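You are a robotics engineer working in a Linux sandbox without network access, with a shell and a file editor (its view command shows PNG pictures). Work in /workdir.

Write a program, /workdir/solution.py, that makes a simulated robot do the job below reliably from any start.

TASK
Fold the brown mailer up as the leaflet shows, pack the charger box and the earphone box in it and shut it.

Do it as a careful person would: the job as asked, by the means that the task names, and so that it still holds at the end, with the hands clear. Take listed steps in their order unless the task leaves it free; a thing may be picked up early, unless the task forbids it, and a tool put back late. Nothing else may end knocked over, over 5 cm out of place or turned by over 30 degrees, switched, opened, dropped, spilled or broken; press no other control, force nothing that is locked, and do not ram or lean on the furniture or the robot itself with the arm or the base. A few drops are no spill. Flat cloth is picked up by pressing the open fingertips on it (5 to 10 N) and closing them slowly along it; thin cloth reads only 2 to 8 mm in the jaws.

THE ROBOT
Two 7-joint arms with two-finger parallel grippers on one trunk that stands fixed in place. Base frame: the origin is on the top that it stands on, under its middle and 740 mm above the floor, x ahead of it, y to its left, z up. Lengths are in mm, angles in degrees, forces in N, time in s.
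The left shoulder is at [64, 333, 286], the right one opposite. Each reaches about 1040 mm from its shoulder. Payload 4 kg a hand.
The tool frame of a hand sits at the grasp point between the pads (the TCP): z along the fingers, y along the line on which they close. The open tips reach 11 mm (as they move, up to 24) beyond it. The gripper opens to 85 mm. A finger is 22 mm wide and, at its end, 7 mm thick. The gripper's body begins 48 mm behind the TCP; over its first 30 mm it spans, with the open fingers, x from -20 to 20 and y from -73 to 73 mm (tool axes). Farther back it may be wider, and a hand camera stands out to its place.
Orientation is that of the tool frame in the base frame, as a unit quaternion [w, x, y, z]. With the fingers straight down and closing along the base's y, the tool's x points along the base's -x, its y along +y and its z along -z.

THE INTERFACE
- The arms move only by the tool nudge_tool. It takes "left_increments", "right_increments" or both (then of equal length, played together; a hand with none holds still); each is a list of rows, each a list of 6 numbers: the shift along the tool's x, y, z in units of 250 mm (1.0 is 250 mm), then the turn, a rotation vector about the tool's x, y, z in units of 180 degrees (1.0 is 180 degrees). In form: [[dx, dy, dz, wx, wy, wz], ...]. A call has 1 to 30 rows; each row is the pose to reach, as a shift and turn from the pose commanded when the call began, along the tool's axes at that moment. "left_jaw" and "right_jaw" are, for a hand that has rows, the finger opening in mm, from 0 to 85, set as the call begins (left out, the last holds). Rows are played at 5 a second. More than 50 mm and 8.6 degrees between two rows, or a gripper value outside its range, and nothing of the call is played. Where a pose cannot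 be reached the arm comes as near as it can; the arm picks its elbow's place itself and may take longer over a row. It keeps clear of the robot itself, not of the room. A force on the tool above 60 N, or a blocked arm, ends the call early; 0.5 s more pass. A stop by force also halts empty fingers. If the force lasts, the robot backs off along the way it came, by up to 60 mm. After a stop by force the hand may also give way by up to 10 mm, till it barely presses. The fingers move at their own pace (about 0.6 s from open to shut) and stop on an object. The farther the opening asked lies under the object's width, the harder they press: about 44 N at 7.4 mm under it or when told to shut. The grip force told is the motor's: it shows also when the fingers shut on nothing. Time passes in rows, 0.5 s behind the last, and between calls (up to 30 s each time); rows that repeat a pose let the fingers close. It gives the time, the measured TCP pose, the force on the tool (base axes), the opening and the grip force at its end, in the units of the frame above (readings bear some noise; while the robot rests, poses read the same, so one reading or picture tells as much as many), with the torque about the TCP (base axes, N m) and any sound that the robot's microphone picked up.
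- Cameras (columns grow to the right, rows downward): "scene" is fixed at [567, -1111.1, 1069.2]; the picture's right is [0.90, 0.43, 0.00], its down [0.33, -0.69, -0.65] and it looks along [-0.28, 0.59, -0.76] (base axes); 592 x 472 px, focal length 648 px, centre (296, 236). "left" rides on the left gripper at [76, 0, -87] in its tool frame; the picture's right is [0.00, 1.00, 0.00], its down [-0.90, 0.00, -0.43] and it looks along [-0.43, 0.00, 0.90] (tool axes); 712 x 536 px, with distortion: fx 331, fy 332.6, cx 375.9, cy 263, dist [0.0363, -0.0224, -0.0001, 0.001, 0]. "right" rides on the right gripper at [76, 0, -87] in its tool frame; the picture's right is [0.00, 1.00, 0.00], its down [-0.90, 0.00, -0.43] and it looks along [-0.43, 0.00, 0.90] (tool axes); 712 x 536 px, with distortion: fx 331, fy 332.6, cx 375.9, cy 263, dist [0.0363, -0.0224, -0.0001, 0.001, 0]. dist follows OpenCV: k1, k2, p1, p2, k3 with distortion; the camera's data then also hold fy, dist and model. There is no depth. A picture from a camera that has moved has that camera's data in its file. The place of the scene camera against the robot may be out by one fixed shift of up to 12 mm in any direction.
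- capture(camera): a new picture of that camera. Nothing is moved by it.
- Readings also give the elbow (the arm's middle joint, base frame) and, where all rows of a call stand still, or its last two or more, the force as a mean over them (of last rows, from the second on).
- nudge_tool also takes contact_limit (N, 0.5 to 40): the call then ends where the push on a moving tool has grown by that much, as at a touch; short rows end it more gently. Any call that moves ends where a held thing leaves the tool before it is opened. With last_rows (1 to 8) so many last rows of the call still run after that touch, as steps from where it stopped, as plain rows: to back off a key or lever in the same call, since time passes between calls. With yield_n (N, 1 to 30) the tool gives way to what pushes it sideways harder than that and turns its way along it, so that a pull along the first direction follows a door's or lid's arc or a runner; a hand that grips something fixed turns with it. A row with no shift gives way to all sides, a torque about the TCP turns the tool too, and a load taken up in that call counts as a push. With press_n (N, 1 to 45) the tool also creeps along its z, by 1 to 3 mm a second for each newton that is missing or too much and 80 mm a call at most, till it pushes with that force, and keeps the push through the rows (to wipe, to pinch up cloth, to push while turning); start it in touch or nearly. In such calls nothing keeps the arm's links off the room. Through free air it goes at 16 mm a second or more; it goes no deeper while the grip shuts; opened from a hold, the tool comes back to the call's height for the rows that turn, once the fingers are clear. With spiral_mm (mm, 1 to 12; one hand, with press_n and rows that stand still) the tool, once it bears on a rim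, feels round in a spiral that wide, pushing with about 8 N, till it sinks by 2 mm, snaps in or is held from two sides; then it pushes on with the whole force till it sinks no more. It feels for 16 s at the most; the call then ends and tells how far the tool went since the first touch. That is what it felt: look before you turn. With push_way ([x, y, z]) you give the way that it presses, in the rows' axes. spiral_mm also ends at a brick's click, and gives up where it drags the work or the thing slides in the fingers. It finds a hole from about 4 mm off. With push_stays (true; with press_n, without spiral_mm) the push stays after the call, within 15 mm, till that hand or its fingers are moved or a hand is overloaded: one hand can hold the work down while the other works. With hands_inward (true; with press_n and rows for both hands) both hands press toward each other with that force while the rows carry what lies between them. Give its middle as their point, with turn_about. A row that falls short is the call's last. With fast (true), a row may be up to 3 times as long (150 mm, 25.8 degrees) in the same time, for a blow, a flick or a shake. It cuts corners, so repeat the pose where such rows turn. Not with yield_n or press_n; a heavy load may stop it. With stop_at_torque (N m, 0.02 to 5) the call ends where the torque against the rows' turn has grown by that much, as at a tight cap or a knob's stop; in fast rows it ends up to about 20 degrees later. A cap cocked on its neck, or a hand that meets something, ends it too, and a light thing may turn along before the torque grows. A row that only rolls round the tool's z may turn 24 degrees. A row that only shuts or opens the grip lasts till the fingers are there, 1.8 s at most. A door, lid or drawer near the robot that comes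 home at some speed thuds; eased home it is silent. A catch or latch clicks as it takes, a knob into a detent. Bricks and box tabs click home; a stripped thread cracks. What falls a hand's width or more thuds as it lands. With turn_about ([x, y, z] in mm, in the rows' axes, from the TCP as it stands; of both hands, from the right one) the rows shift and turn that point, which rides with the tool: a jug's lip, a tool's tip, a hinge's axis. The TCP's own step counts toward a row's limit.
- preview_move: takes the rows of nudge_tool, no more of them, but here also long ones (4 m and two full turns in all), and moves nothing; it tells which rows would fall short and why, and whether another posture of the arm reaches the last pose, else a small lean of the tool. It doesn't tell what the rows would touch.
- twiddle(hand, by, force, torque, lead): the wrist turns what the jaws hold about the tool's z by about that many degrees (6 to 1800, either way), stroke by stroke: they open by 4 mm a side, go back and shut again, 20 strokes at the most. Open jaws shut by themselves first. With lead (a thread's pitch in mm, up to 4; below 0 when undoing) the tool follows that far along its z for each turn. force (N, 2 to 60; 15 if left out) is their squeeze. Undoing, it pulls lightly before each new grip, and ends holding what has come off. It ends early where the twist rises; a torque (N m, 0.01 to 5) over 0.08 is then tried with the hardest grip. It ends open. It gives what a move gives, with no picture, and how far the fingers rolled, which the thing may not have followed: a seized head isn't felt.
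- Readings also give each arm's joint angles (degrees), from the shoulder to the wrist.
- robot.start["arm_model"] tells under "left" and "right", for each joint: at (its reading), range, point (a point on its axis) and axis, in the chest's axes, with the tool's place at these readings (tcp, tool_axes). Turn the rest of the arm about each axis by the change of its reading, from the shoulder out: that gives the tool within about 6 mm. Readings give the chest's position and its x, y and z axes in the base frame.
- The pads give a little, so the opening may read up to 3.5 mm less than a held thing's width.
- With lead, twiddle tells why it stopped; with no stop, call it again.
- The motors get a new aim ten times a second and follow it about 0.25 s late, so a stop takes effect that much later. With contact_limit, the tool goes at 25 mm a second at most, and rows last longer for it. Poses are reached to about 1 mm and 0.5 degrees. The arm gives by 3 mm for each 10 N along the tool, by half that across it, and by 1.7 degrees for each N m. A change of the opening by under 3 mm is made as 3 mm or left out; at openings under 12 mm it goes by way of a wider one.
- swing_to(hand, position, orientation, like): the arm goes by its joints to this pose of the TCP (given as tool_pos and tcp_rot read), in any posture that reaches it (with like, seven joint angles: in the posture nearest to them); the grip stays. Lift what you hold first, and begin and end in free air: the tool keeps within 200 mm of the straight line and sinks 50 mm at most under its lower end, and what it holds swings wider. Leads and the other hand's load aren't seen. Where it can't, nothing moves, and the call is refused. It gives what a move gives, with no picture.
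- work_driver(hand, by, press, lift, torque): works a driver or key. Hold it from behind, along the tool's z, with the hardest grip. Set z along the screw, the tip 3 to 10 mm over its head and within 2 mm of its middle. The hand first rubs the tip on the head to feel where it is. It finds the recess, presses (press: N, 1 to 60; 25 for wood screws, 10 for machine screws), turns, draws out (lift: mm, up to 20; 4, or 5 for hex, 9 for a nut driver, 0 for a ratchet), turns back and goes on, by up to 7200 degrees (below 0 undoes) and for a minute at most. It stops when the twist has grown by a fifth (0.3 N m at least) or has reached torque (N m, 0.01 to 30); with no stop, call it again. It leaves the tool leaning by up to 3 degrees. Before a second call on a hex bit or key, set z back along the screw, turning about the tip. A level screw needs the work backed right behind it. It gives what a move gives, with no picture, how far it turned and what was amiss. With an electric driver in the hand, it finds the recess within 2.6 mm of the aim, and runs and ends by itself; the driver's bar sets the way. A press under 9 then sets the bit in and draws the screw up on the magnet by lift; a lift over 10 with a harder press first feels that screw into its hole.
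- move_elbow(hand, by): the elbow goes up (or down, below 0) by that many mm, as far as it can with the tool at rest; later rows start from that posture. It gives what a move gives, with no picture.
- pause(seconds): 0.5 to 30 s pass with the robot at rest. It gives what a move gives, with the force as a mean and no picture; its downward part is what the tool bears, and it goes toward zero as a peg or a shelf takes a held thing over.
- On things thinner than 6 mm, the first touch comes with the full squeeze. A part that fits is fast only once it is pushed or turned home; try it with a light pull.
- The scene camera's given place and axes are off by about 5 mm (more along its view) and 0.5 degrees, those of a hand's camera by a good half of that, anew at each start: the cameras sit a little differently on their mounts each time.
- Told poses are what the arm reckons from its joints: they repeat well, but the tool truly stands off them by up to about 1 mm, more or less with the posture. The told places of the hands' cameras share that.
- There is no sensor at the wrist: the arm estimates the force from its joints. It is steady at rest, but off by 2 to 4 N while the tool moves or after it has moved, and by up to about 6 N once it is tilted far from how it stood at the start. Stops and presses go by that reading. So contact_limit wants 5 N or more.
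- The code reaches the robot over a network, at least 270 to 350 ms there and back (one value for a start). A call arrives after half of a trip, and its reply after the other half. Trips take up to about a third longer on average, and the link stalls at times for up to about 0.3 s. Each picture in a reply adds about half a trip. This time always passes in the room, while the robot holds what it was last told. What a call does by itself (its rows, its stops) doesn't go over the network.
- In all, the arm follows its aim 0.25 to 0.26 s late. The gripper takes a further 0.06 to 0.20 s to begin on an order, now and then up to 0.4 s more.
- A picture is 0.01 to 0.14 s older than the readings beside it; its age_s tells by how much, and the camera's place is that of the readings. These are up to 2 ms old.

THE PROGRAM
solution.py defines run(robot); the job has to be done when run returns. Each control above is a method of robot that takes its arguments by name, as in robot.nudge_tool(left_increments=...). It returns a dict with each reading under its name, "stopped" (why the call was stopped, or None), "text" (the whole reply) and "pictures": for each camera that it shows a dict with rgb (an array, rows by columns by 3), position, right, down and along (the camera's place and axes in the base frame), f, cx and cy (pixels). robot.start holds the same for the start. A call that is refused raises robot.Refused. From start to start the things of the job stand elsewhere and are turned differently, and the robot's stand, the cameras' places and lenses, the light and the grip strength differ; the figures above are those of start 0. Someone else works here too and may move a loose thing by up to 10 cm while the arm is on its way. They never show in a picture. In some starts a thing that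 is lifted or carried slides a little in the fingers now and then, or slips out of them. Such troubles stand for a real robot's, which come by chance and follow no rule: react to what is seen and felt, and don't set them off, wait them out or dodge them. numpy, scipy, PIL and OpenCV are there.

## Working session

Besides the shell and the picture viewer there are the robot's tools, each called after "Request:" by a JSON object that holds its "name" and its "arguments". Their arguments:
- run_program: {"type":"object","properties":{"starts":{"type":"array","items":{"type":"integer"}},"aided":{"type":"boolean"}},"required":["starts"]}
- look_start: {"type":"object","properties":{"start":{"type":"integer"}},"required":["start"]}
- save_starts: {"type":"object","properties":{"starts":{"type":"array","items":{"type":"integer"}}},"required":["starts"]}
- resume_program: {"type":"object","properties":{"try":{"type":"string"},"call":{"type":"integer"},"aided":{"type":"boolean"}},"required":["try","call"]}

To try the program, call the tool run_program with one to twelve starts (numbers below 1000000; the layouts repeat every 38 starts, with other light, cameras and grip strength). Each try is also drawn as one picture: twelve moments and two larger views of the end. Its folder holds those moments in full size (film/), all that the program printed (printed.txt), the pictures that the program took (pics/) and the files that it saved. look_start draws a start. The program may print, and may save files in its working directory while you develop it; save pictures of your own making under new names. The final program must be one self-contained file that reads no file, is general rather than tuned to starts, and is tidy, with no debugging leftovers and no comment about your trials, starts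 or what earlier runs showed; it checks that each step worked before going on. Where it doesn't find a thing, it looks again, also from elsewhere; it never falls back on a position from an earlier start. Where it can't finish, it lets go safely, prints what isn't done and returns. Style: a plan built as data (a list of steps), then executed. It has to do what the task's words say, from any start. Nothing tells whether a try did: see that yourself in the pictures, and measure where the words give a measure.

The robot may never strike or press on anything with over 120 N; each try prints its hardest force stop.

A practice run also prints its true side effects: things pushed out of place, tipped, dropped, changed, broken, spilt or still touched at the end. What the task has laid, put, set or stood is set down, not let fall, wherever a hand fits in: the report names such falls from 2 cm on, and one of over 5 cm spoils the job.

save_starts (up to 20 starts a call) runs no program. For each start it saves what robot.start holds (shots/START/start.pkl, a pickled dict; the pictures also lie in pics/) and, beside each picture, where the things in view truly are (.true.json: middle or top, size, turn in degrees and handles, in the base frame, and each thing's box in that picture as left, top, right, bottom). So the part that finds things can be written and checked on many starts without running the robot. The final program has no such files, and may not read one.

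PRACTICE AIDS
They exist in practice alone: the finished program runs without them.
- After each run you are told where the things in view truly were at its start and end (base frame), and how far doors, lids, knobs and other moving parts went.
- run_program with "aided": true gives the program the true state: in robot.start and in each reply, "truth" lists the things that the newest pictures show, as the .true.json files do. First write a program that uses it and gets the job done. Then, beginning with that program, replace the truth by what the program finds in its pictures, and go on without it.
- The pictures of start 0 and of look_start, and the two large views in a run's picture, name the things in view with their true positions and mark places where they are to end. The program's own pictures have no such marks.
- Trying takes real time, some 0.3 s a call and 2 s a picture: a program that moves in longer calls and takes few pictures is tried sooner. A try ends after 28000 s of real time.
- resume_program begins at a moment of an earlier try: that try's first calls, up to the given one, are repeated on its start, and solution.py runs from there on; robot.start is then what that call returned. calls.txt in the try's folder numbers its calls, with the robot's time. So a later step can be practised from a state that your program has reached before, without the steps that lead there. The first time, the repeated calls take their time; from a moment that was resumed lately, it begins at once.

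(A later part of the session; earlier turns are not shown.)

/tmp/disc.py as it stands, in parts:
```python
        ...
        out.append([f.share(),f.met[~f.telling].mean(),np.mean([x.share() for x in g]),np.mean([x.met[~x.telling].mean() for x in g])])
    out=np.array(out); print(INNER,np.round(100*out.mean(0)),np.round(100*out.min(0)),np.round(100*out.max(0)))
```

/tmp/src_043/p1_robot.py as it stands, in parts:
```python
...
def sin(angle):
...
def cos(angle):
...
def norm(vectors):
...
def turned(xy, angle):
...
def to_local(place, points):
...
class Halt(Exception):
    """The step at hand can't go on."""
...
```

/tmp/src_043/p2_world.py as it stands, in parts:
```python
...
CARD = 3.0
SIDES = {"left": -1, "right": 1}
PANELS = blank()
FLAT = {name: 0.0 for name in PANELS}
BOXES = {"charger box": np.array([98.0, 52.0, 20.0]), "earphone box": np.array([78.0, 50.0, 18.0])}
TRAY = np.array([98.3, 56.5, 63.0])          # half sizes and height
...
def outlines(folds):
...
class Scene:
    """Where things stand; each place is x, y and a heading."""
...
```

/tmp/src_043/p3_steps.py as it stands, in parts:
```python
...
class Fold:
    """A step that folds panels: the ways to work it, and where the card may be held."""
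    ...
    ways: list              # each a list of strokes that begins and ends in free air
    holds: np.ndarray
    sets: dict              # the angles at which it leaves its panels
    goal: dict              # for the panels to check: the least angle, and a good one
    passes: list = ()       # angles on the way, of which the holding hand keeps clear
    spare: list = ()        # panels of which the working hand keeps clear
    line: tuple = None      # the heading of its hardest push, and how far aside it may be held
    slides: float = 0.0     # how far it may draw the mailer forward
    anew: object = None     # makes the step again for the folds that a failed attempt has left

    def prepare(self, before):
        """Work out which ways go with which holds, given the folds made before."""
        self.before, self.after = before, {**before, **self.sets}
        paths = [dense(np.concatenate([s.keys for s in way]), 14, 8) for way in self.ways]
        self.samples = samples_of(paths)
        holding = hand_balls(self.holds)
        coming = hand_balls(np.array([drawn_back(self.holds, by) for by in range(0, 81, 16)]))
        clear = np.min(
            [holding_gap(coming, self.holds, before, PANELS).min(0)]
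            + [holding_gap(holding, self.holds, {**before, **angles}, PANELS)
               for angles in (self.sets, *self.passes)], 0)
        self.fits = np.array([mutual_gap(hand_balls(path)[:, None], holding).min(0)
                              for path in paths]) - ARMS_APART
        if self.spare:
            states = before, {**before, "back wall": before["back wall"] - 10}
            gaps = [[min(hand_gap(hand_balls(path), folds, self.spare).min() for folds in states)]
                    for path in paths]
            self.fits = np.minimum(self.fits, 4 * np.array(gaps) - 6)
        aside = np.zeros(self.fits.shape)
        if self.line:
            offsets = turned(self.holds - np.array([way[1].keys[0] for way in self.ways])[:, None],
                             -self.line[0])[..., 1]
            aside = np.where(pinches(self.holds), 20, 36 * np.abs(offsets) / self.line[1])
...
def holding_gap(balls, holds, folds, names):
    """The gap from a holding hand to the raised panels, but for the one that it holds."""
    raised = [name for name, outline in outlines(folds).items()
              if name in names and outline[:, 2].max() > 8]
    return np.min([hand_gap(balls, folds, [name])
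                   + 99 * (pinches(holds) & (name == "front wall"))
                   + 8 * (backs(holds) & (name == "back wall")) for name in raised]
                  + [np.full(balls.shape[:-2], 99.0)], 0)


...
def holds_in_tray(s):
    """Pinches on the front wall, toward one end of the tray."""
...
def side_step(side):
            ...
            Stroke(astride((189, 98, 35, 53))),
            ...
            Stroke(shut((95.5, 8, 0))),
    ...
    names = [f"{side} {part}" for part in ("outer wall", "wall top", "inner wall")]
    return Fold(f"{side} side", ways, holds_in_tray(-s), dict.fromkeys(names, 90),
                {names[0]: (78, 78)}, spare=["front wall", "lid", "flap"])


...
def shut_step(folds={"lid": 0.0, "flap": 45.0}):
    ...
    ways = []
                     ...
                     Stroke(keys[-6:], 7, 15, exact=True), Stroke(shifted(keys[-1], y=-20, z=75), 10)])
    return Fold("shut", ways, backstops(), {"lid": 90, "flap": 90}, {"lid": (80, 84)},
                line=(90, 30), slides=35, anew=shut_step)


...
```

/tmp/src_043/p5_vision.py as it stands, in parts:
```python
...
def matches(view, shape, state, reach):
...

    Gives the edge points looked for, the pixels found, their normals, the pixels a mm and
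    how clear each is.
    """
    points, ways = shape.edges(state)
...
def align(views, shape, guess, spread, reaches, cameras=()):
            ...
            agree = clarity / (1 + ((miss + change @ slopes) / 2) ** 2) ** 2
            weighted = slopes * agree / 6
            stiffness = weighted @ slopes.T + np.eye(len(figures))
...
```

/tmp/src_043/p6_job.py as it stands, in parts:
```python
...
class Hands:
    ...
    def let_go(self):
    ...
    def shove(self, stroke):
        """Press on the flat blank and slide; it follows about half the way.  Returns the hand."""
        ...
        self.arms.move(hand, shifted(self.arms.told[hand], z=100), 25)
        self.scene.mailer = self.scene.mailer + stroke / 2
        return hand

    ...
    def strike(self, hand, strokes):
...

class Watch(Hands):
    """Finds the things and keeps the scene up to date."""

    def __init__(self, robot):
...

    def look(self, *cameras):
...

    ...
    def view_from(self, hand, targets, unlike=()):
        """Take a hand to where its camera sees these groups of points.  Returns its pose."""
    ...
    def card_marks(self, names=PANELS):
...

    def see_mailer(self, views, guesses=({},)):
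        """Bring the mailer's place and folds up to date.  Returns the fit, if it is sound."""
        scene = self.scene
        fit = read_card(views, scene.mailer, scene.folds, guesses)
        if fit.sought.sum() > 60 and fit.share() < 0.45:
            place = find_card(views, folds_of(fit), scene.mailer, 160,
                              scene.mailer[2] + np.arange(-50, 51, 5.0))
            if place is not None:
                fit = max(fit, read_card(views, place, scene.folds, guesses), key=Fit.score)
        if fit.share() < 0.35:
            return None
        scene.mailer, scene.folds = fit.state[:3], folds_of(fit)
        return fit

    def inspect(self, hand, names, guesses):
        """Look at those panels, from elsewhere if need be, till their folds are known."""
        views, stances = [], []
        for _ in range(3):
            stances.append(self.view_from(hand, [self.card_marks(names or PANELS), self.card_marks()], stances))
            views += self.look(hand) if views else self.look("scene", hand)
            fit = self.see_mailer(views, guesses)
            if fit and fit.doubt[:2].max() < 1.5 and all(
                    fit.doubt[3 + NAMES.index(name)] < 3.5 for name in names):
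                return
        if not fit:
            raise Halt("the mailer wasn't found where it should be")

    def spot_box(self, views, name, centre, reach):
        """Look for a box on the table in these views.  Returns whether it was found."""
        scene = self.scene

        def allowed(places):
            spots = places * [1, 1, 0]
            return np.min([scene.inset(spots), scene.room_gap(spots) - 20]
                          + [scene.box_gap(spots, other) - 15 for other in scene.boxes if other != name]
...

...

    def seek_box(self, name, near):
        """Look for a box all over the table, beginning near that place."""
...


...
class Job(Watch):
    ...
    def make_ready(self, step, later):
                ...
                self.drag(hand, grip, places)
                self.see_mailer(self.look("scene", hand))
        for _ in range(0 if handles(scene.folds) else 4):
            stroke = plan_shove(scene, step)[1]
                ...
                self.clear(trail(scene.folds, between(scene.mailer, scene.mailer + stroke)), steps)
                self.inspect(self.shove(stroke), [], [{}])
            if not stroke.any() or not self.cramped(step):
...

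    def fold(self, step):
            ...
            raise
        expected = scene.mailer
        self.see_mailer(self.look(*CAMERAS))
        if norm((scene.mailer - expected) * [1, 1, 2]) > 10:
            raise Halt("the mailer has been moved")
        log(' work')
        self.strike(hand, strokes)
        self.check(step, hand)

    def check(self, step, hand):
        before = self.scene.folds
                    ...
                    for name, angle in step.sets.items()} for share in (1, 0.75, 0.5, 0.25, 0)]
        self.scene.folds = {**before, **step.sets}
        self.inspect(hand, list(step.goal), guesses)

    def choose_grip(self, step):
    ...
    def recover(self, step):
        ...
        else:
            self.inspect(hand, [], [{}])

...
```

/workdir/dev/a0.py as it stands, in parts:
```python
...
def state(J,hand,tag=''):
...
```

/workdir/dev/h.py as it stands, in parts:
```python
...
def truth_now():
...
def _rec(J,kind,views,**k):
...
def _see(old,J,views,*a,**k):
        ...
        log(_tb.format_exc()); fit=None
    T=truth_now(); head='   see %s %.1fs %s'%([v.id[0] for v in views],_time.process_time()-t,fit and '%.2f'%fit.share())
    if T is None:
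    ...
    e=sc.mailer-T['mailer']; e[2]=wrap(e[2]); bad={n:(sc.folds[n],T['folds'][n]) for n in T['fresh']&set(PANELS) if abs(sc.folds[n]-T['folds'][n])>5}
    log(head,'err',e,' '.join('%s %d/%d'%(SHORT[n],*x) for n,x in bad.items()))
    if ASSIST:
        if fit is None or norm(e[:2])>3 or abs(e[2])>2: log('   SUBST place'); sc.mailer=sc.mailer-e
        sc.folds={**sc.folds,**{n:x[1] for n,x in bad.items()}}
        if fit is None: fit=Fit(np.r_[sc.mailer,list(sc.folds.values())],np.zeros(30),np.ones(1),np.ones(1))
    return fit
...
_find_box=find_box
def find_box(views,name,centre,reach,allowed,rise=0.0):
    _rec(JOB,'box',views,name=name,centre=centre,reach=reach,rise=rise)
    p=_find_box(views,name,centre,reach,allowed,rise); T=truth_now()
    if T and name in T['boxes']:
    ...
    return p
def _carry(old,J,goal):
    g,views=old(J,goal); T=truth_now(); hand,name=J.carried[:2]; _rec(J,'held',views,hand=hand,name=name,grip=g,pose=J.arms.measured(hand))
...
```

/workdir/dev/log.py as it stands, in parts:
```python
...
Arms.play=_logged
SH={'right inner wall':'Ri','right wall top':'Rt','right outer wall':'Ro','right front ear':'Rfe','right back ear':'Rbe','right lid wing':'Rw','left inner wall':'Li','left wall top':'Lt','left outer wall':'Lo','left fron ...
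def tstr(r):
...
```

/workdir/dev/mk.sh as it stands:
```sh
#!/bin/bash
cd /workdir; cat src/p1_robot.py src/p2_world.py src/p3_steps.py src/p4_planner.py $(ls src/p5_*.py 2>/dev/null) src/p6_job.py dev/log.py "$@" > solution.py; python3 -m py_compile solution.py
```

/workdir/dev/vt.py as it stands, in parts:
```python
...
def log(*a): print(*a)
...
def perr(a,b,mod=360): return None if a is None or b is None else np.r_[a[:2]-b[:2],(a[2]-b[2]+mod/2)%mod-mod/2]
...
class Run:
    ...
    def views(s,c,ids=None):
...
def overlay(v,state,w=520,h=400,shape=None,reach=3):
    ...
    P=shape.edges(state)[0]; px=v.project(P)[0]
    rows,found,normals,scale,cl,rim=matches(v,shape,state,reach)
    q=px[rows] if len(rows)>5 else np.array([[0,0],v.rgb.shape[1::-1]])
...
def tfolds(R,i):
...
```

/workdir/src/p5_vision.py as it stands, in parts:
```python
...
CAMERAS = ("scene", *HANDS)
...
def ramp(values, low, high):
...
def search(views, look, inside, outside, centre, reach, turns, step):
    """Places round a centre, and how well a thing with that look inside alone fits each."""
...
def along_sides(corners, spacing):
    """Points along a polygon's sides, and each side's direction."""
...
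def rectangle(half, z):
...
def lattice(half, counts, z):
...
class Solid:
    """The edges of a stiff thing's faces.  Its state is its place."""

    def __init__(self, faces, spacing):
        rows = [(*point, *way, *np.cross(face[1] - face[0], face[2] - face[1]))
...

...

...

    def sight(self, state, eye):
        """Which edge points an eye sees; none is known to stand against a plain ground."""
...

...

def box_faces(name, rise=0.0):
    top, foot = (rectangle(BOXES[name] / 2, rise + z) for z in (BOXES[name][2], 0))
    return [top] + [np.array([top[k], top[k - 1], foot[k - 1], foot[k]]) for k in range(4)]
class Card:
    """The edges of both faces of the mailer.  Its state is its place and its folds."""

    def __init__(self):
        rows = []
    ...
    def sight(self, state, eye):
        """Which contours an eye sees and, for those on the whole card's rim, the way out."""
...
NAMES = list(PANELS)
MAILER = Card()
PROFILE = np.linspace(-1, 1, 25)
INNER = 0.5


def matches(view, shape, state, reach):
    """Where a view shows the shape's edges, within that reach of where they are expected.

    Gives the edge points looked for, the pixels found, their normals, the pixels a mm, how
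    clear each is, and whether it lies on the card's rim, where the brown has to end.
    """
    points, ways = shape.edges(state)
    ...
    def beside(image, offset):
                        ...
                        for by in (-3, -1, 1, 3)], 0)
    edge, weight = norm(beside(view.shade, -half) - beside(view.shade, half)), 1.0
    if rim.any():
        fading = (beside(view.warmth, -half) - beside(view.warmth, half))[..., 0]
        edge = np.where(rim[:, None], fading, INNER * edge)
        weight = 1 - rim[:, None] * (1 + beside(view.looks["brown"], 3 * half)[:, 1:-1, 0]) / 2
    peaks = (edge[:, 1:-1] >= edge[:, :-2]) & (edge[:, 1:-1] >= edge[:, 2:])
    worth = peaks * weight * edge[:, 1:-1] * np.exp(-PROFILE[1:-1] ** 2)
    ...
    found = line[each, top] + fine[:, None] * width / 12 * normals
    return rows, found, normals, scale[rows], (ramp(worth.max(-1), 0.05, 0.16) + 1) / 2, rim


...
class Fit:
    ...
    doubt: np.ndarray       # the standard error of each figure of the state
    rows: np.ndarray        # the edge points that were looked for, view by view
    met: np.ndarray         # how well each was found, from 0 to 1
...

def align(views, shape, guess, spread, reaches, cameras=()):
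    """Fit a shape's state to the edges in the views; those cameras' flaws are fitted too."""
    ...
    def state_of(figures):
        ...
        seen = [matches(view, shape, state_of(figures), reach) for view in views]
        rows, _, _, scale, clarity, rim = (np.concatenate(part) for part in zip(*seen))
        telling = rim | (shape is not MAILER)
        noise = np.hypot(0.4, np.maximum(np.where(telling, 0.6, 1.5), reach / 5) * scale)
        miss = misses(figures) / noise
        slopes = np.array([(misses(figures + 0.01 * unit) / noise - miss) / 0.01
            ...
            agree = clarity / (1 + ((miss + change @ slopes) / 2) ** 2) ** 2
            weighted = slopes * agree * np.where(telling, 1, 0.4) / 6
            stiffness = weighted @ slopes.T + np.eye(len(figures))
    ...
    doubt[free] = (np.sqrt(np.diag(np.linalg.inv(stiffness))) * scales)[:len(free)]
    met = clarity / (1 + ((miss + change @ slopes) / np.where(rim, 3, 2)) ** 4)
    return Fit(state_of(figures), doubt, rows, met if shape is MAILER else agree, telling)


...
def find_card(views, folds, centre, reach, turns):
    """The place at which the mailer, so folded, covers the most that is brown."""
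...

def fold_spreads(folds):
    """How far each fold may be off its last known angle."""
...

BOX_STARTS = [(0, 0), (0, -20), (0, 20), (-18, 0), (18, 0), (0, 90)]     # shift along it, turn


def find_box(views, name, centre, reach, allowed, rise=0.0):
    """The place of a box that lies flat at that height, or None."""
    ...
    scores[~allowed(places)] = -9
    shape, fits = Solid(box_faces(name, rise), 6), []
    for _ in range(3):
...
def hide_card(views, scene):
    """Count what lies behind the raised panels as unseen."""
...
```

View /tmp/v.png

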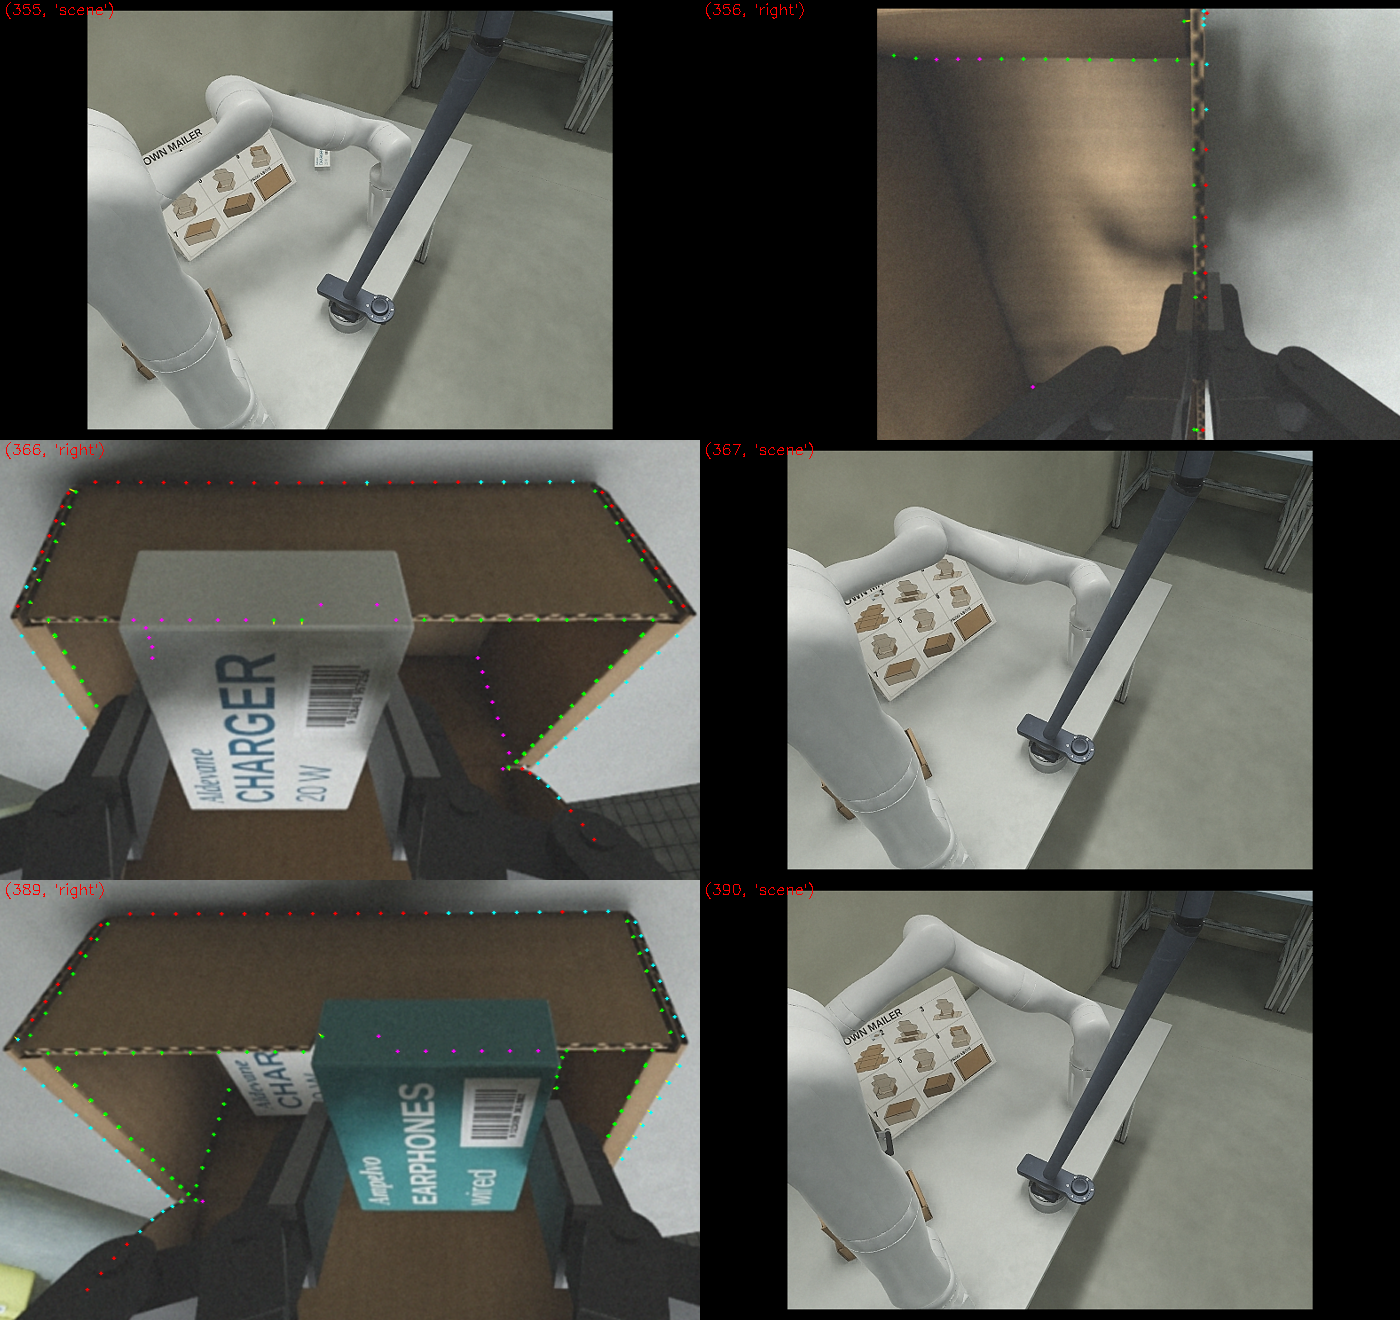

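```bash
cd /workdir; python3 - <<'E'
s=open('src/p5_vision.py').read()
def rep(a,b,n=1):
    global s
    assert s.count(a)==n,(a,s.count(a)); s=s.replace(a,b)
rep('''        edge = np.where(rim[:, None], fading, INNER * edge)
        weight = 1 - rim[:, None] * (1 + beside(view.looks["brown"], 3 * half)[:, 1:-1, 0]) / 2
''','''        within, beyond = (beside(view.looks["brown"], by * half)[:, 1:-1, 0] for by in (-3, 3))
        edge = np.where(rim[:, None], fading + MIX * edge, INNER * edge)
        weight = np.where(rim[:, None], (1 + within) * (1 - beyond) / 4, 1)
''')
rep("INNER = 0.5\n","INNER, MIX = 0.5, 0.25\n")
open('src/p5_vision.py','w').write(s)
E
sed -i 's/^for INNER in .*/for MIX in (0,0.15,0.3,0.5):/; s/print(INNER,/print(MIX,/' /tmp/disc.py; python3 /tmp/disc.py
```

```text
0 [78. 77.  8. 22.] [24. 60.  0.  6.] [93. 90. 15. 34.]
0.15 [83. 76.  8. 22.] [38. 60.  0.  6.] [95. 89. 18. 34.]
0.3 [85. 76.  9. 22.] [43. 53.  0.  6.] [96. 88. 18. 34.]
0.5 [85. 76.  9. 22.] [51. 53.  0.  6.] [96. 88. 19. 34.]
```

```bash
cd /workdir; grep -h -i "click\|thud" runs/043_start*/log.txt | sed 's/ M-\?[0-9].* t[0-9]*//; s/ [A-Za-z]*=-\?[0-9]*//g' | cut -c1-140; cat runs/043_start83/printed.txt | tail -5
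```

```text
The mailer is folded, packed and shut.
```

```bash
cd /workdir; python3 - <<'E'
s=open('src/p5_vision.py').read()
def rep(a,b,n=1):
    global s
    assert s.count(a)==n,(a,s.count(a)); s=s.replace(a,b)
rep("INNER, MIX = 0.5, 0.25\n","")
rep('''    edge, weight = norm(beside(view.shade, -half) - beside(view.shade, half)), 1.0
    if rim.any():
        fading = (beside(view.warmth, -half) - beside(view.warmth, half))[..., 0]
        within, beyond = (beside(view.looks["brown"], by * half)[:, 1:-1, 0] for by in (-3, 3))
        edge = np.where(rim[:, None], fading + MIX * edge, INNER * edge)
''','''    edge, weight = shape.gain * norm(beside(view.shade, -half) - beside(view.shade, half)), 1.0
    if rim.any():
        edge += rim[:, None] * (beside(view.warmth, -half) - beside(view.warmth, half))[..., 0]
        within, beyond = (beside(view.looks["brown"], by * half)[:, 1:-1, 0] for by in (-3, 3))
''')
rep('''    """The edges of a stiff thing's faces.  Its state is its place."""
''','''    """The edges of a stiff thing's faces.  Its state is its place."""
    gain, slack = 1.0, 0.6      # how much a step in brightness counts, and how true its edges lie
''')
rep('''    """The edges of both faces of the mailer.  Its state is its place and its folds."""
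''','''    """The edges of both faces of the mailer.  Its state is its place and its folds."""
    gain, slack = 0.5, 1.4
''')
rep('''    Gives the edge points looked for, the pixels found, their normals, the pixels a mm, how
    clear each is, and whether it lies on the card's rim, where the brown has to end.
''','''    Gives the edge points looked for, the pixels found, their normals, the pixels a mm and
    how clear each is.  On the card's rim, only an edge at which the brown ends will do.
''')
rep("(ramp(worth.max(-1), 0.05, 0.16) + 1) / 2, rim\n","(ramp(worth.max(-1), 0.05, 0.16) + 1) / 2\n")
a=s.index('    rows: np.ndarray        # the edge points'); b=s.index('def align(')
s=s[:a]+'''    met: np.ndarray         # how well each edge point that was looked for was found, from 0 to 1

    def share(self):
        return self.met.sum() / (len(self.met) + 2)

    def score(self):
        return (self.met - 0.42).sum()


'''+s[b:]
rep('''        rows, _, _, scale, clarity, rim = (np.concatenate(part) for part in zip(*seen))
        telling = rim | (shape is not MAILER)
        noise = np.hypot(0.4, np.maximum(np.where(telling, 0.6, 1.5), reach / 5) * scale)
''','''        *_, scale, clarity = (np.concatenate(part) for part in zip(*seen))
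        noise = np.hypot(0.4, max(shape.slack, reach / 5) * scale)
''')
rep("slopes * agree * np.where(telling, 1, 0.4) / 6","slopes * agree / 6")
rep('''    met = clarity / (1 + ((miss + change @ slopes) / np.where(rim, 3, 2)) ** 4)
    return Fit(state_of(figures), doubt, rows, met if shape is MAILER else agree, telling)
''','''    return Fit(state_of(figures), doubt, agree)
''')
a=s.index('def fold_spreads('); b=s.index('BOX_STARTS = ')
s=s[:a]+'''def fold_spreads(folds, loose):
    """How far each fold may be off; what lies flat or is locked in a rolled side stays so."""
    spreads = {name: 12.0 if name in loose else 4.0 * (outline[:, 2].max() > 8)
               for name, outline in outlines(folds).items()}
    for side in SIDES:
        if folds[f"{side} outer wall"] > 78:
            locked = ("front ear", "back ear", "wall top", "inner wall", "outer wall")
            spreads.update({f"{side} {part}": 0.0 for part in locked})
            spreads[f"{side} outer wall"] = 12.0 * (f"{side} outer wall" in loose)
    if "lid" not in loose:
        spreads["lid"] /= 3
    return list(spreads.values())


def fit_card(views, place, folds, loose=()):
    """The mailer as the views show it near that place; the loose panels may be well off."""
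    return align(views, MAILER, np.r_[place, list(folds.values())],
                 np.r_[6, 6, 2.5, fold_spreads(folds, loose)], (16, 11, 7, 5, 4))


def folds_of(fit):
    return dict(zip(NAMES, fit.state[3:]))


def read_card(views, place, folds, guesses):
    """The best fit for these guesses at the folds; the first is the likeliest."""
    fits = [fit_card(views, place, {**folds, **guess}, guess) for guess in guesses]
    return max(fits, key=lambda fit: fit.score() + 4 * (fit is fits[0]))


'''+s[b:]
open('src/p5_vision.py','w').write(s)
s=open('dev/vt.py').read()
s=s.replace("rows,found,normals,scale,cl,rim=matches(v,shape,state,reach)","rows,found,normals,scale,cl=matches(v,shape,state,reach); rim=shape.sight(state,v.position)[1].any(-1)[rows]")
open('dev/vt.py','w').write(s)
s=open('src/p3_steps.py').read()
rep('''    return Fold(f"{side} side", ways, holds_in_tray(-s), dict.fromkeys(names, 90),
''','''    return Fold(f"{side} side", ways, holds_in_tray(-s), dict(zip(names, (90, 93, 86))),
''')
open('src/p3_steps.py','w').write(s)
E
cat > /tmp/seq.py <<'E'
exec(open('/workdir/dev/vt.py').read())
SETS={'flap':{'flap':55},'front wall':{'front wall':90,'left front ear':-15,'right front ear':-15},'lid':{'back wall':48,'flap':45},'back wall':{'back wall':90,'left back ear':-15,'right back ear':-15},'shut':{'lid':90,'flap':90}}
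for s in SIDES:
    for p in ('back ear','front ear','wing'): SETS[f'{s} {p}']={f'{s} {p}':90}
    SETS[f'{s} side']={f'{s} outer wall':90,f'{s} wall top':93,f'{s} inner wall':86}
ab=lambda n:''.join(w[0] for w in n.split())
def guesses_for(before,sets): return [{n:before[n]+sh*(a-before[n]) for n,a in sets.items()} for sh in (1,.75,.5,.25,0)]
for name in sys.argv[1:]:
    R=Run(name); folds=dict(FLAT); print(name)
    for i,c in enumerate(R.calls):
        if c['kind']!='see': continue
        vs=R.views(c); T=tfolds(R,i); g=[{}]; t=time.process_time()
        if c['step'] in SETS:
            full=guesses_for(folds,SETS[c['step']])
            if c['args'] and len(c['args'][0])>1: g=full
        fit=read_card(vs,c['scene']['mailer'],folds,g); t=time.process_time()-t
        extra=''
        if c['step'] in SETS and (len(g)>1 or len(vs)==3):
            fs=[fit_card(vs,c['scene']['mailer'],{**folds,**x},x) for x in full]; n=list(SETS[c['step']])[0]
            extra=' | '+' '.join('%d:%d'%(folds_of(f)[n],f.score()-fs[0].score()) for f in fs)+' sd%.1f'%fit.doubt[3+NAMES.index(n)]
        folds=folds_of(fit)
        print('%2d %-15s %s n%3d %.2f %.1fs'%(i,c['step'],'*' if len(g)>1 else ' ',len(fit.met),fit.share(),t),perr(fit.state[:3],c['truth']['mailer']),'sd%.1f'%fit.doubt[:2].max(),' '.join('%s %d/%d'%(ab(n),folds[n],T[n]) for n in NAMES if abs(folds[n]-T[n])>4),extra)
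E
python3 /tmp/seq.py 043_start83 043_start61
```

```text
043_start83
 2 flap              n297 0.78 0.1s [-0.2  0.2 -0.3] sd0.6   | 47:0 46:0 0:42 0:42 0:42 sd0.0
 3 flap            * n230 0.76 0.4s [ 0.   0.3 -0. ] sd0.6   | 57:0 57:0 19:-27 16:-27 15:-28 sd1.3
 4 flap            * n398 0.75 0.7s [-0.2  0.1 -0. ] sd0.5   | 55:0 55:0 55:0 55:0 55:0 sd0.8
 5 front wall        n287 0.72 0.1s [ 0.1 -0.4 -0. ] sd0.6 f 55/89 
 6 front wall        n279 0.76 0.1s [-0.5  0.1 -0.2] sd0.6 f 53/89  | 100:0 62:18 51:33 0:81 0:81 sd0.0
 7 front wall      * n292 0.76 0.5s [-0.6  0.1 -0.5] sd0.5 f 52/89  | 72:0 72:4 41:-4 0:50 0:51 sd1.1
 8 front wall        n276 0.77 0.1s [-0.4  0.8 -0.2] sd0.6 f 52/89  | 87:0 45:30 44:31 0:83 0:84 sd0.0
 9 front wall      * n365 0.84 0.5s [ 0.2 -0.1  0.1] sd0.5 f 52/89  | 85:0 73:-88 43:-130 21:-127 -1:-126 sd0.5
10 lid               n368 0.76 0.1s [-0.   0.4  0.2] sd0.4   | 45:0 36:2 25:8 0:110 0:106 sd0.0
11 lid             * n398 0.78 0.6s [ 0.3 -0.4 -0.2] sd0.5   | 47:0 47:0 25:-118 10:-125 -8:-128 sd0.7
12 back wall         n376 0.68 0.2s [ 0.4 -0.5 -0.2] sd0.6 rbe 0/-14  | 90:0 78:-3 66:6 47:100 47:101 sd0.8
13 back wall       * n489 0.80 0.7s [0.7 0.6 0.3] sd0.5   | 90:0 90:0 66:-156 60:-159 44:-155 sd0.7
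14 right back ear  * n495 0.79 0.8s [0.6 0.1 0.3] sd0.5   | 94:0 66:-1 42:-3 -3:10 -15:21 sd1.5
15 right back ear    n355 0.73 0.2s [ 0.4  0.8 -0.4] sd0.6   | 90:0 69:-2 40:-4 7:2 -15:24 sd1.3
16 right back ear  * n398 0.71 0.7s [ 0.  -0.  -0.2] sd0.5   | 88:0 68:-3 32:-10 1:-75 -2:-51 sd2.2
17 right front ear   n296 0.76 0.2s [ 0.4  0.5 -0.4] sd0.6   | 87:0 64:-4 37:-6 1:2 -10:17 sd1.2
18 right front ear * n378 0.71 0.7s [ 0.   1.  -0.2] sd0.5   | 85:0 77:-4 46:-15 0:0 -2:-1 sd2.0
19 right side        n421 0.71 0.2s [0.4 0.3 0.2] sd0.5 f 37/42 rfe 84/88  | 89:0 67:-31 51:-11 19:-1 2:50 sd0.0
20 right side      * n306 0.73 0.7s [0.1 0.9 0.2] sd0.6 f 37/42 rfe 84/89  | 88:0 66:-52 45:-104 25:-65 0:-75 sd0.7
21 left back ear     n273 0.74 0.1s [-0.4 -0.3  0.5] sd0.8 rfe 84/89 
22 left back ear     n386 0.74 0.2s [ 0.1  0.9 -0.2] sd0.4 rfe 84/89  | 90:0 64:-4 29:-4 -2:1 -16:24 sd1.3
23 left back ear   * n372 0.76 0.6s [-0.  -0.1 -0.4] sd0.5 rfe 84/89  | 87:0 82:-1 32:-13 0:-17 -2:-12 sd2.7
24 left front ear    n346 0.73 0.2s [-0.5  0.2 -0.4] sd0.5 rfe 84/89  | 98:0 68:-3 40:-4 -10:12 -10:11 sd1.5
25 left front ear  * n259 0.70 0.6s [-0.2 -0.7 -0.2] sd0.6 rfe 84/89  | 86:0 82:-1 39:-12 24:-14 -8:-11 sd2.7
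26 left side         n447 0.72 0.2s [-0.2  0.3 -0.1] sd0.5 rfe 84/89  | 91:0 81:-11 50:-24 12:4 2:57 sd0.0
27 left side       * n304 0.70 0.7s [-0.1  0.9  0.2] sd0.7 lfe 84/89 rfe 84/89  | 88:0 80:-29 36:-65 21:-47 0:-57 sd0.9
28 left wing         n483 0.73 0.2s [0.4 1.1 0.3] sd0.4 lfe 84/89 rfe 84/89  | 87:0 68:0 44:3 25:7 4:33 sd1.3
29 left wing       * n390 0.71 0.6s [0.3 1.3 0. ] sd0.6 lfe 84/89 lw 88/92 rfe 84/89  | 88:0 87:0 58:-18 17:-18 20:-19 sd2.5
30 right wing        n409 0.69 0.2s [-1.1  0.4  0.5] sd0.5 lfe 84/89 rfe 84/89  | 84:0 67:0 43:2 18:7 0:17 sd1.5
31 right wing      * n386 0.63 0.6s [-0.1 -0.5  0.1] sd0.8 lfe 84/89 rfe 84/89  | 90:0 69:-4 46:-12 20:-19 -1:-22 sd1.9
32 charger box       n346 0.74 0.1s [ 0.5  1.6 -0.3] sd0.5 lfe 84/89 rfe 84/89 
35 charger box       n445 0.62 0.1s [-0.3  1.6 -0.6] sd0.5 lfe 84/89 rfe 84/89 
36 charger box       n514 0.63 0.1s [-0.4 -1.7 -0.5] sd0.4 lfe 84/89 rfe 84/89 
40 earphone box      n458 0.64 0.1s [ 0.3  0.1 -0.5] sd0.4 lfe 84/89 rfe 84/89 
41 earphone box      n524 0.71 0.1s [ 0.2  0.9 -0.4] sd0.4 lfe 84/89 rfe 84/89 
43 shut              n432 0.74 0.2s [ 0.1  0.  -0.2] sd0.4 lfe 84/89 rfe 84/89  | 86:0 85:3 54:-53 21:-54 0:57 sd1.0
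44 shut            * n509 0.62 0.6s [-1.7 -1.6 -0.3] sd0.6 bw 85/91 lfe 84/89 rfe 84/89  | 92:0 77:-64 58:-178 29:-206 1:-176 sd0.8
043_start61
 4 flap              n340 0.79 0.1s [ 0.4  0.5 -0.1] sd0.4  
 7 flap              n173 0.72 0.1s [ 0.8 -0.5 -0.1] sd0.7   | 42:0 41:0 1:22 1:23 1:22 sd0.0
 8 flap            * n241 0.76 0.4s [ 0.1 -0.5  0. ] sd0.5   | 55:0 55:0 29:-33 15:-35 1:-35 sd0.8
 9 front wall        n190 0.64 0.1s [ 0.7 -0.2 -0.2] sd0.7 f 55/89 
10 front wall        n185 0.68 0.1s [ 2.5 -1.3  0.1] sd0.7 f 56/89  | 95:0 63:0 44:9 1:58 0:60 sd0.0
11 front wall      * n143 0.75 0.5s [-0.2  0.1 -0.6] sd0.7 f 55/89  | 85:0 85:7 41:1 0:52 0:52 sd1.0
12 front wall        n187 0.68 0.1s [ 1.8 -0.8 -0.2] sd0.7 f 56/89  | 89:0 70:2 43:9 0:56 0:56 sd0.0
13 front wall      * n290 0.79 0.5s [ 1.1 -0.  -0.2] sd0.5 f 57/89  | 89:0 69:-69 43:-102 20:-100 -1:-95 sd0.6
14 lid               n266 0.70 0.1s [-0.1  0.  -0.2] sd0.6   | 53:0 36:2 20:-6 2:57 1:62 sd0.0
15 lid             * n310 0.75 0.6s [ 1.1 -1.1 -0.2] sd0.5   | 47:0 47:-1 30:-87 10:-85 -3:-76 sd0.7
16 back wall         n268 0.64 0.2s [ 0.3 -0.1  0. ] sd0.8   | 87:0 79:-3 63:5 47:53 47:52 sd0.8
17 back wall       * n294 0.73 0.6s [-0.2  0.4  0.4] sd1.0   | 89:0 84:-68 68:-118 59:-119 48:-118 sd0.6
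18 right back ear    n161 0.71 0.1s [ 0.6 -0.5 -0.2] sd0.8  
19 right back ear    n242 0.77 0.1s [ 1.7  0.6 -0.4] sd0.7   | 87:0 72:0 32:-1 9:0 -16:7 sd1.7
20 right back ear  * n283 0.69 0.7s [-0.1  0.1  0.1] sd0.5   | 87:0 77:-1 50:-6 14:-14 -22:-11 sd2.7
21 right front ear   n217 0.80 0.1s [-0.3 -0.   0.4] sd0.5   | 93:0 64:-3 30:-2 -1:-2 -25:8 sd1.7
22 right front ear * n297 0.80 0.6s [-0.8  0.3  0.2] sd0.4   | 87:0 73:-8 32:-17 -2:-12 -22:-19 sd1.6
23 right side        n325 0.79 0.2s [-0.4  0.1  0. ] sd0.5   | 90:0 80:1 52:-11 7:24 2:36 sd0.0
24 right side      * n336 0.57 0.7s [-0.1 -0.9  0.4] sd0.5 bw 82/88  | 89:0 64:-34 44:-70 22:-51 0:-48 sd0.7
25 left back ear     n334 0.67 0.2s [ 0.5 -0.3  0.4] sd0.6   | 91:0 65:-3 45:-3 5:-10 -15:0 sd1.5
26 left back ear   * n319 0.72 0.6s [ 1.2 -0.5  0.1] sd0.6   | 88:0 85:0 30:-7 18:-9 -14:-13 sd2.8
27 left front ear    n286 0.71 0.1s [-0.7 -0.5  0.1] sd0.6   | 96:0 61:-4 29:-5 -1:-3 -25:6 sd1.6
28 left front ear  * n287 0.73 0.6s [ 0.8 -0.8  0.4] sd0.6   | 91:0 63:-10 34:-6 -3:-9 -26:-7 sd2.5
29 left side         n137 0.72 0.1s [ 0.2 -1.1  0.4] sd0.9  
30 left side         n388 0.75 0.1s [1.1 0.2 0.4] sd0.4   | 91:0 70:-16 51:-1 0:37 0:69 sd0.0
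31 left side       * n283 0.73 0.6s [-0.8  0.5 -0.4] sd0.5 f 36/42  | 91:0 70:-33 38:-58 22:-60 -1:-56 sd0.7
32 left wing         n285 0.63 0.1s [ 0.2  0.5 -0.4] sd0.6   | 97:0 70:-2 52:-4 17:7 8:20 sd1.5
33 left wing       * n258 0.67 0.5s [-0.7  0.6 -0.3] sd1.3 f 37/42 lw 99/93  | 99:0 63:1 60:0 24:-20 6:-19 sd2.4
34 right wing        n336 0.74 0.1s [ 0.2 -1.1 -0.3] sd0.5 lw 99/92  | 87:0 66:1 43:0 16:8 -4:18 sd1.5
35 right wing      * n281 0.72 0.5s [ 0.2  0.2 -0.3] sd0.7   | 89:0 66:-7 31:-11 30:-11 0:-23 sd1.9
36 charger box       n 41 0.72 0.1s [1.5 0.2 0.2] sd1.0  
39 charger box       n144 0.70 0.1s [-1.1 -0.7  0.5] sd0.6  
40 charger box       n212 0.73 0.1s [ 0.7 -0.5  0.5] sd0.4  
44 earphone box      n153 0.72 0.1s [ 0.  -0.4 -0.1] sd0.6  
45 earphone box      n215 0.73 0.1s [ 0.8 -0.5  0.5] sd0.4  
47 shut              n423 0.67 0.1s [-0.4 -1.   0.9] sd0.6 lw 87/92  | 85:0 83:0 56:-32 32:-36 0:64 sd1.0
48 shut            * n379 0.59 0.6s [-2.7  0.3  2.7] sd1.3 lw 87/92  | 88:0 71:-85 38:-77 32:-119 -4:-106 sd1.6
49 shut            * n620 0.78 0.9s [0.2 0.1 0.5] sd0.4 l 86/91 lw 86/92  | 86:0 89:-1 89:-1 89:-1 89:-1 sd0.7
```

```bash
cd /workdir; python3 - <<'E'
s=open('src/p5_vision.py').read()
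def rep(a,b,n=1):
    global s
    assert s.count(a)==n,(a,s.count(a)); s=s.replace(a,b)
rep('''    met: np.ndarray         # how well each edge point that was looked for was found, from 0 to 1
''','''    met: np.ndarray         # how well each edge point that was looked for was found, from 0 to 1
    lead: float = 0.0       # by how much its score beats that of any other reading
''')
rep('''    return max(fits, key=lambda fit: fit.score() + 4 * (fit is fits[0]))
''','''    scores = np.array([fit.score() + 4 * (fit is fits[0]) for fit in fits])
    best = fits[scores.argmax()]
    rivals = [np.abs(fit.state - best.state)[3:].max() > 15 for fit in fits]
    return replace(best, lead=scores.max() - scores[rivals].max(initial=-999))
''')
a=s.index('def find_box('); b=s.index('    shape, fits = Solid(box_faces')
s=s[:a]+'''def box_scores(views, name, look, centre, reach, rise, margin):
    """Places round a centre, and how well a box lying there at that height fits the colours."""
    half, top = BOXES[name][:2] / 2, BOXES[name][2] + rise
    inside = np.r_[lattice(half - 7, (7, 4), top), lattice(half - 7, (5, 3), rise)]
    outside = along_sides(rectangle(half + margin, top / 2), 30)[0]
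    return search(views, "teal" if name == "earphone box" else look, inside, outside,
                  centre, reach, np.arange(0, 180, 10.0), 4)


def find_packed(views, name, mailer):
    """The place of a box in the tray, in the mailer's frame, or None."""
    places, scores = box_scores(views, name, "white", mailer, 90, CARD, 12)
    places = np.c_[to_local(mailer, places)[:, :2], (places[:, 2] - mailer[2]) % 180]
    scores[(np.abs(places[:, :2]) > TRAY[:2] - 28).any(-1)] = -9
    log('   packed', name, places[scores.argmax()], '%.2f' % scores.max())
    return places[scores.argmax()] if scores.max() > 0.45 else None


def find_box(views, name, centre, reach, allowed):
    """The place of a box that lies flat on the table, or None."""
    places, scores = box_scores(views, name, "printed white", centre, reach, 0.0, 26)
    scores[~allowed(places)] = -9
'''+s[b:]
rep("Solid(box_faces(name, rise), 6), []","Solid(box_faces(name), 6), []")
rep('''def box_faces(name, rise=0.0):
    top, foot = (rectangle(BOXES[name] / 2, rise + z) for z in (BOXES[name][2], 0))''','''def box_faces(name):
    top, foot = (rectangle(BOXES[name] / 2, z) for z in (BOXES[name][2], 0))''')
open('src/p5_vision.py','w').write(s)

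s=open('src/p6_job.py').read()
a=s.index('    def see_mailer('); b=s.index('    def spot_box(')
s=s[:a]+'''    def see_mailer(self, views, guesses=({},)):
        """Bring the mailer's place and folds up to date, if the fit is sound.  Returns the fit."""
        scene = self.scene
        fit = read_card(views, scene.mailer, scene.folds, guesses)
        if len(fit.met) > 60 and fit.share() < 0.58:
            place = find_card(views, folds_of(fit), scene.mailer, 160,
                              scene.mailer[2] + np.arange(-50, 51, 5.0))
            if place is not None:
                fit = max(fit, read_card(views, place, scene.folds, guesses), key=Fit.score)
        if fit.share() > SOUND:
            scene.mailer, scene.folds = fit.state[:3], folds_of(fit)
        return fit

    def confirm(self, views, tolerance):
        """Make sure that the mailer still lies about where it was last seen."""
        expected = self.scene.mailer
        fit = self.see_mailer(views)
        if fit.score() < -10 or norm((self.scene.mailer - expected) * [1, 1, 2]) > tolerance:
            raise Halt("the mailer has been moved")

    def inspect(self, hand, names=(), guesses=({},)):
        """Look at those panels, from elsewhere if need be, till their folds are known."""
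        views, stances = [], []
        for _ in range(3):
            targets = [self.card_marks(names or PANELS), self.card_marks()]
            stances.append(self.view_from(hand, targets, stances))
            views += self.look(hand) if views else self.look("scene", hand)
            fit = self.see_mailer(views, guesses)
            if fit.share() > SOUND + 0.1 and fit.doubt[:2].max() < 1.2 and fit.lead > 8:
                return
        if fit.share() <= SOUND:
            raise Halt("the mailer wasn't found where it should be")

'''+s[b:]
a=s.index('        mailer = self.scene.mailer\n        place = find_box(views, name, mailer, 90'); b=s.index('    def seek_box(')
s=s[:a]+'''        place = find_packed(views, name, self.scene.mailer)
        if place is not None:
            self.scene.packed[name] = place
        return place is not None

'''+s[b:]
rep('''

class Watch(Hands):''','''SOUND = 0.45                # a fit of the mailer is trusted once this share of its edges is found


class Watch(Hands):''')
rep('''                self.see_mailer(self.look("scene", hand))
        for _ in''','''                if scene.folds["front wall"] > 40:
                    self.see_mailer(self.look("scene", hand))
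                else:
                    self.let_go()       # the flap pushes the blank off as it springs back
                    self.inspect(hand)
        for _ in''')
rep("self.inspect(self.shove(stroke), [], [{}])","self.inspect(self.shove(stroke))")
rep("self.inspect(hand, [], [{}])","self.inspect(hand)")
rep('''        expected = scene.mailer
        self.see_mailer(self.look(*CAMERAS))
        if norm((scene.mailer - expected) * [1, 1, 2]) > 10:
            raise Halt("the mailer has been moved")
''','''        self.confirm(self.look(*CAMERAS), 10)
''')
rep('''        expected = scene.mailer
        self.see_mailer(views + self.look("scene"))
        if norm((scene.mailer - expected) * [1, 1, 2]) > 25:
            raise Halt("the mailer has been moved")
''','''        self.confirm(views + self.look("scene"), 25)
''')
rep('''        self.strike(hand, strokes)
        self.check(step, hand)
''','''        self.strike(hand, strokes)
        scene.mailer = scene.mailer + np.r_[turned(np.array([0, -step.slides / 2]), scene.mailer[2]), 0]
        self.check(step, hand)
''')
rep('''        self.scene.folds = {**before, **step.sets}
        self.inspect(hand, list(step.goal), guesses)
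''','''        self.scene.folds = {**before, **step.sets}
        self.inspect(hand, list(step.goal), [*guesses, *step.mishaps])
''')
open('src/p6_job.py','w').write(s)

s=open('src/p3_steps.py').read()
rep('''    anew: object = None ''','''    mishaps: list = ()      # angles that it may leave if it goes wrong
    anew: object = None ''')
rep('''{"lid": 90, "flap": 90}, {"lid": (80, 84)},
                line=(90, 30), slides=35, anew=shut_step)''','''{"lid": 90, "flap": 90},
                {"lid": (80, 84), "flap": (76, 76)}, line=(90, 30), slides=35,
                mishaps=[{"lid": 20, "flap": 70}, {"lid": 85, "flap": 60}], anew=shut_step)''')
open('src/p3_steps.py','w').write(s)

s=open('dev/h.py').read()
rep("""fit and '%.2f'%fit.share())""","""fit and '%.2f n%d lead%d'%(fit.share(),len(fit.met),min(fit.lead,99)))""")
rep("if fit is None or norm(e[:2])>3 or abs(e[2])>2:","if fit is None or norm(e[:2])>4 or abs(e[2])>3:")
rep("np.zeros(30),np.ones(1),np.ones(1))","np.zeros(30),np.ones(99),99)")
rep("def find_box(views,name,centre,reach,allowed,rise=0.0):","def find_box(views,name,centre,reach,allowed,rise=0.0):")
rep("p=_find_box(views,name,centre,reach,allowed,rise);","p=_find_box(views,name,centre,reach,allowed);")
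rep("def _carry(old","""_find_packed=find_packed
def find_packed(views,name,mailer):
    _rec(JOB,'packed',views,name=name); T=truth_now()
    if T and name in T['boxes']: log('   truly',to_local(T['mailer'],T['boxes'][name][:3]*[1,1,0])[:2],T['boxes'][name][3:])
    return _find_packed(views,name,mailer)
def _carry(old""")
open('dev/h.py','w').write(s)
E
cat > /tmp/pk.py <<'E'
exec(open('/workdir/dev/vt.py').read())
for k in (61,83):
    R=Run(f'043_start{k}')
    for i,c in enumerate(R.calls):
        if c['step'] in BOXES and c['kind']=='box' and c['rise']:
            vs=R.views(c); sc=Scene(**c['scene']); hide_card(vs,sc); print(k,i,c['step'],{n:to_local(c['truth']['mailer'],b[:3]*[1,1,0])[:2] for n,b in c['truth']['boxes'].items()})
            for n in BOXES: find_packed(vs,n,sc.mailer)
            for v in vs:
                print('  only',v.id,end=''); find_packed([v],c['step'],sc.mailer)
E
python3 /tmp/pk.py
cat > /tmp/mv.py <<'E'
exec(open('/workdir/dev/vt.py').read())
rng=np.random.default_rng(1)
for k in (61,83):
    R=Run(f'043_start{k}'); out=[]
    for i,c in enumerate(R.calls):
        if c['kind']!='see' or i%2: continue
        vs=R.views(c); F=tfolds(R,i); T=c['truth']['mailer']
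        if F['front wall']<5 and F['flap']>80: F['flap']=55
        a=rng.uniform(0,360); d=rng.choice([25,50,100]); p=T+[d*cos(a),d*sin(a),rng.uniform(-20,20)]
        fit=read_card(vs,p,F,[{}]); s0=fit.share(); t=time.time()
        if len(fit.met)>60 and s0<0.58:
            q=find_card(vs,folds_of(fit),p,160,p[2]+np.arange(-50,51,5.))
            if q is not None: fit=max(fit,read_card(vs,q,F,[{}]),key=Fit.score)
        e=perr(fit.state[:3],T)
        print(k,i,c['step'],d,'%.2f %.2f n%d sc%d %.1fs'%(s0,fit.share(),len(fit.met),fit.score(),time.time()-t),e,'BAD' if norm(e)>4 else '') if norm(e)>4 else out.append(round(s0,2))
    print(len(out),'good',out)
E
python3 /tmp/mv.py
```

```text
61 41 charger box {'charger box': array([46. ,  3.1]), 'earphone box': array([-843.8, -230.5])}
   packed charger box [48.   5.5 91. ] 1.22
   packed earphone box [-67.9 -26.8   1. ] 0.23
  only (377, 'scene')   packed charger box [-66.6  25.3  91. ] 0.00
  only (378, 'right')   packed charger box [48.   5.5 91. ] 1.22
61 46 earphone box {'charger box': array([46. ,  3.1]), 'earphone box': array([-25.7,   7.9])}
   packed charger box [49.4 11.  91. ] 1.12
   packed earphone box [-14.4  24.    1. ] 0.88
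  only (399, 'scene')   packed earphone box [-70.   23.3   1. ] 0.27
  only (400, 'right')   packed earphone box [-14.4  24.    1. ] 0.88
83 37 charger box {'charger box': array([47.8,  4.7]), 'earphone box': array([-442.1,  -73.8])}
   packed charger box [41.6  8.6 90.5] 0.91
   packed earphone box [-57.  -27.5 100.5] 0.18
  only (345, 'scene')   packed charger box [-57.5  -4.2  90.5] 0.44
  only (346, 'left')   packed charger box [43.6 12.1 90.5] 1.11
83 42 earphone box {'charger box': array([47.8,  4.7]), 'earphone box': array([-23.4,   5.4])}
   packed charger box [48.6  4.3 80.1] 0.80
   packed earphone box [-28.3   7.   90.1] 0.90
  only (365, 'scene')   packed earphone box [-58.   19.5  90.1] 0.48
  only (366, 'right')   packed earphone box [-28.3   7.   90.1] 0.93
61 36 charger box 25 0.09 0.09 n33 sc-10 0.0s [-23.7   6.9 -17.3] BAD
18 good [np.float64(0.02), np.float64(0.07), np.float64(0.33), np.float64(0.06), np.float64(0.04), np.float64(0.09), np.float64(0.02), np.float64(0.1), np.float64(0.39), np.float64(0.23), np.float64(0.13), np.float64(0.15), np.float64(0.69), np.float64(0.25), np.float64(0.08), np.float64(0.04), np.float64(0.12), np.float64(0.04)]
83 20 right side 25 0.13 0.19 n248 sc-55 0.2s [ 18.3  18.8 -18.3] BAD
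18 good [np.float64(0.18), np.float64(0.05), np.float64(0.04), np.float64(0.12), np.float64(0.02), np.float64(0.06), np.float64(0.26), np.float64(0.13), np.float64(0.1), np.float64(0.04), np.float64(0.06), np.float64(0.07), np.float64(0.74), np.float64(0.22), np.float64(0.18), np.float64(0.04), np.float64(0.05), np.float64(0.74)]
```

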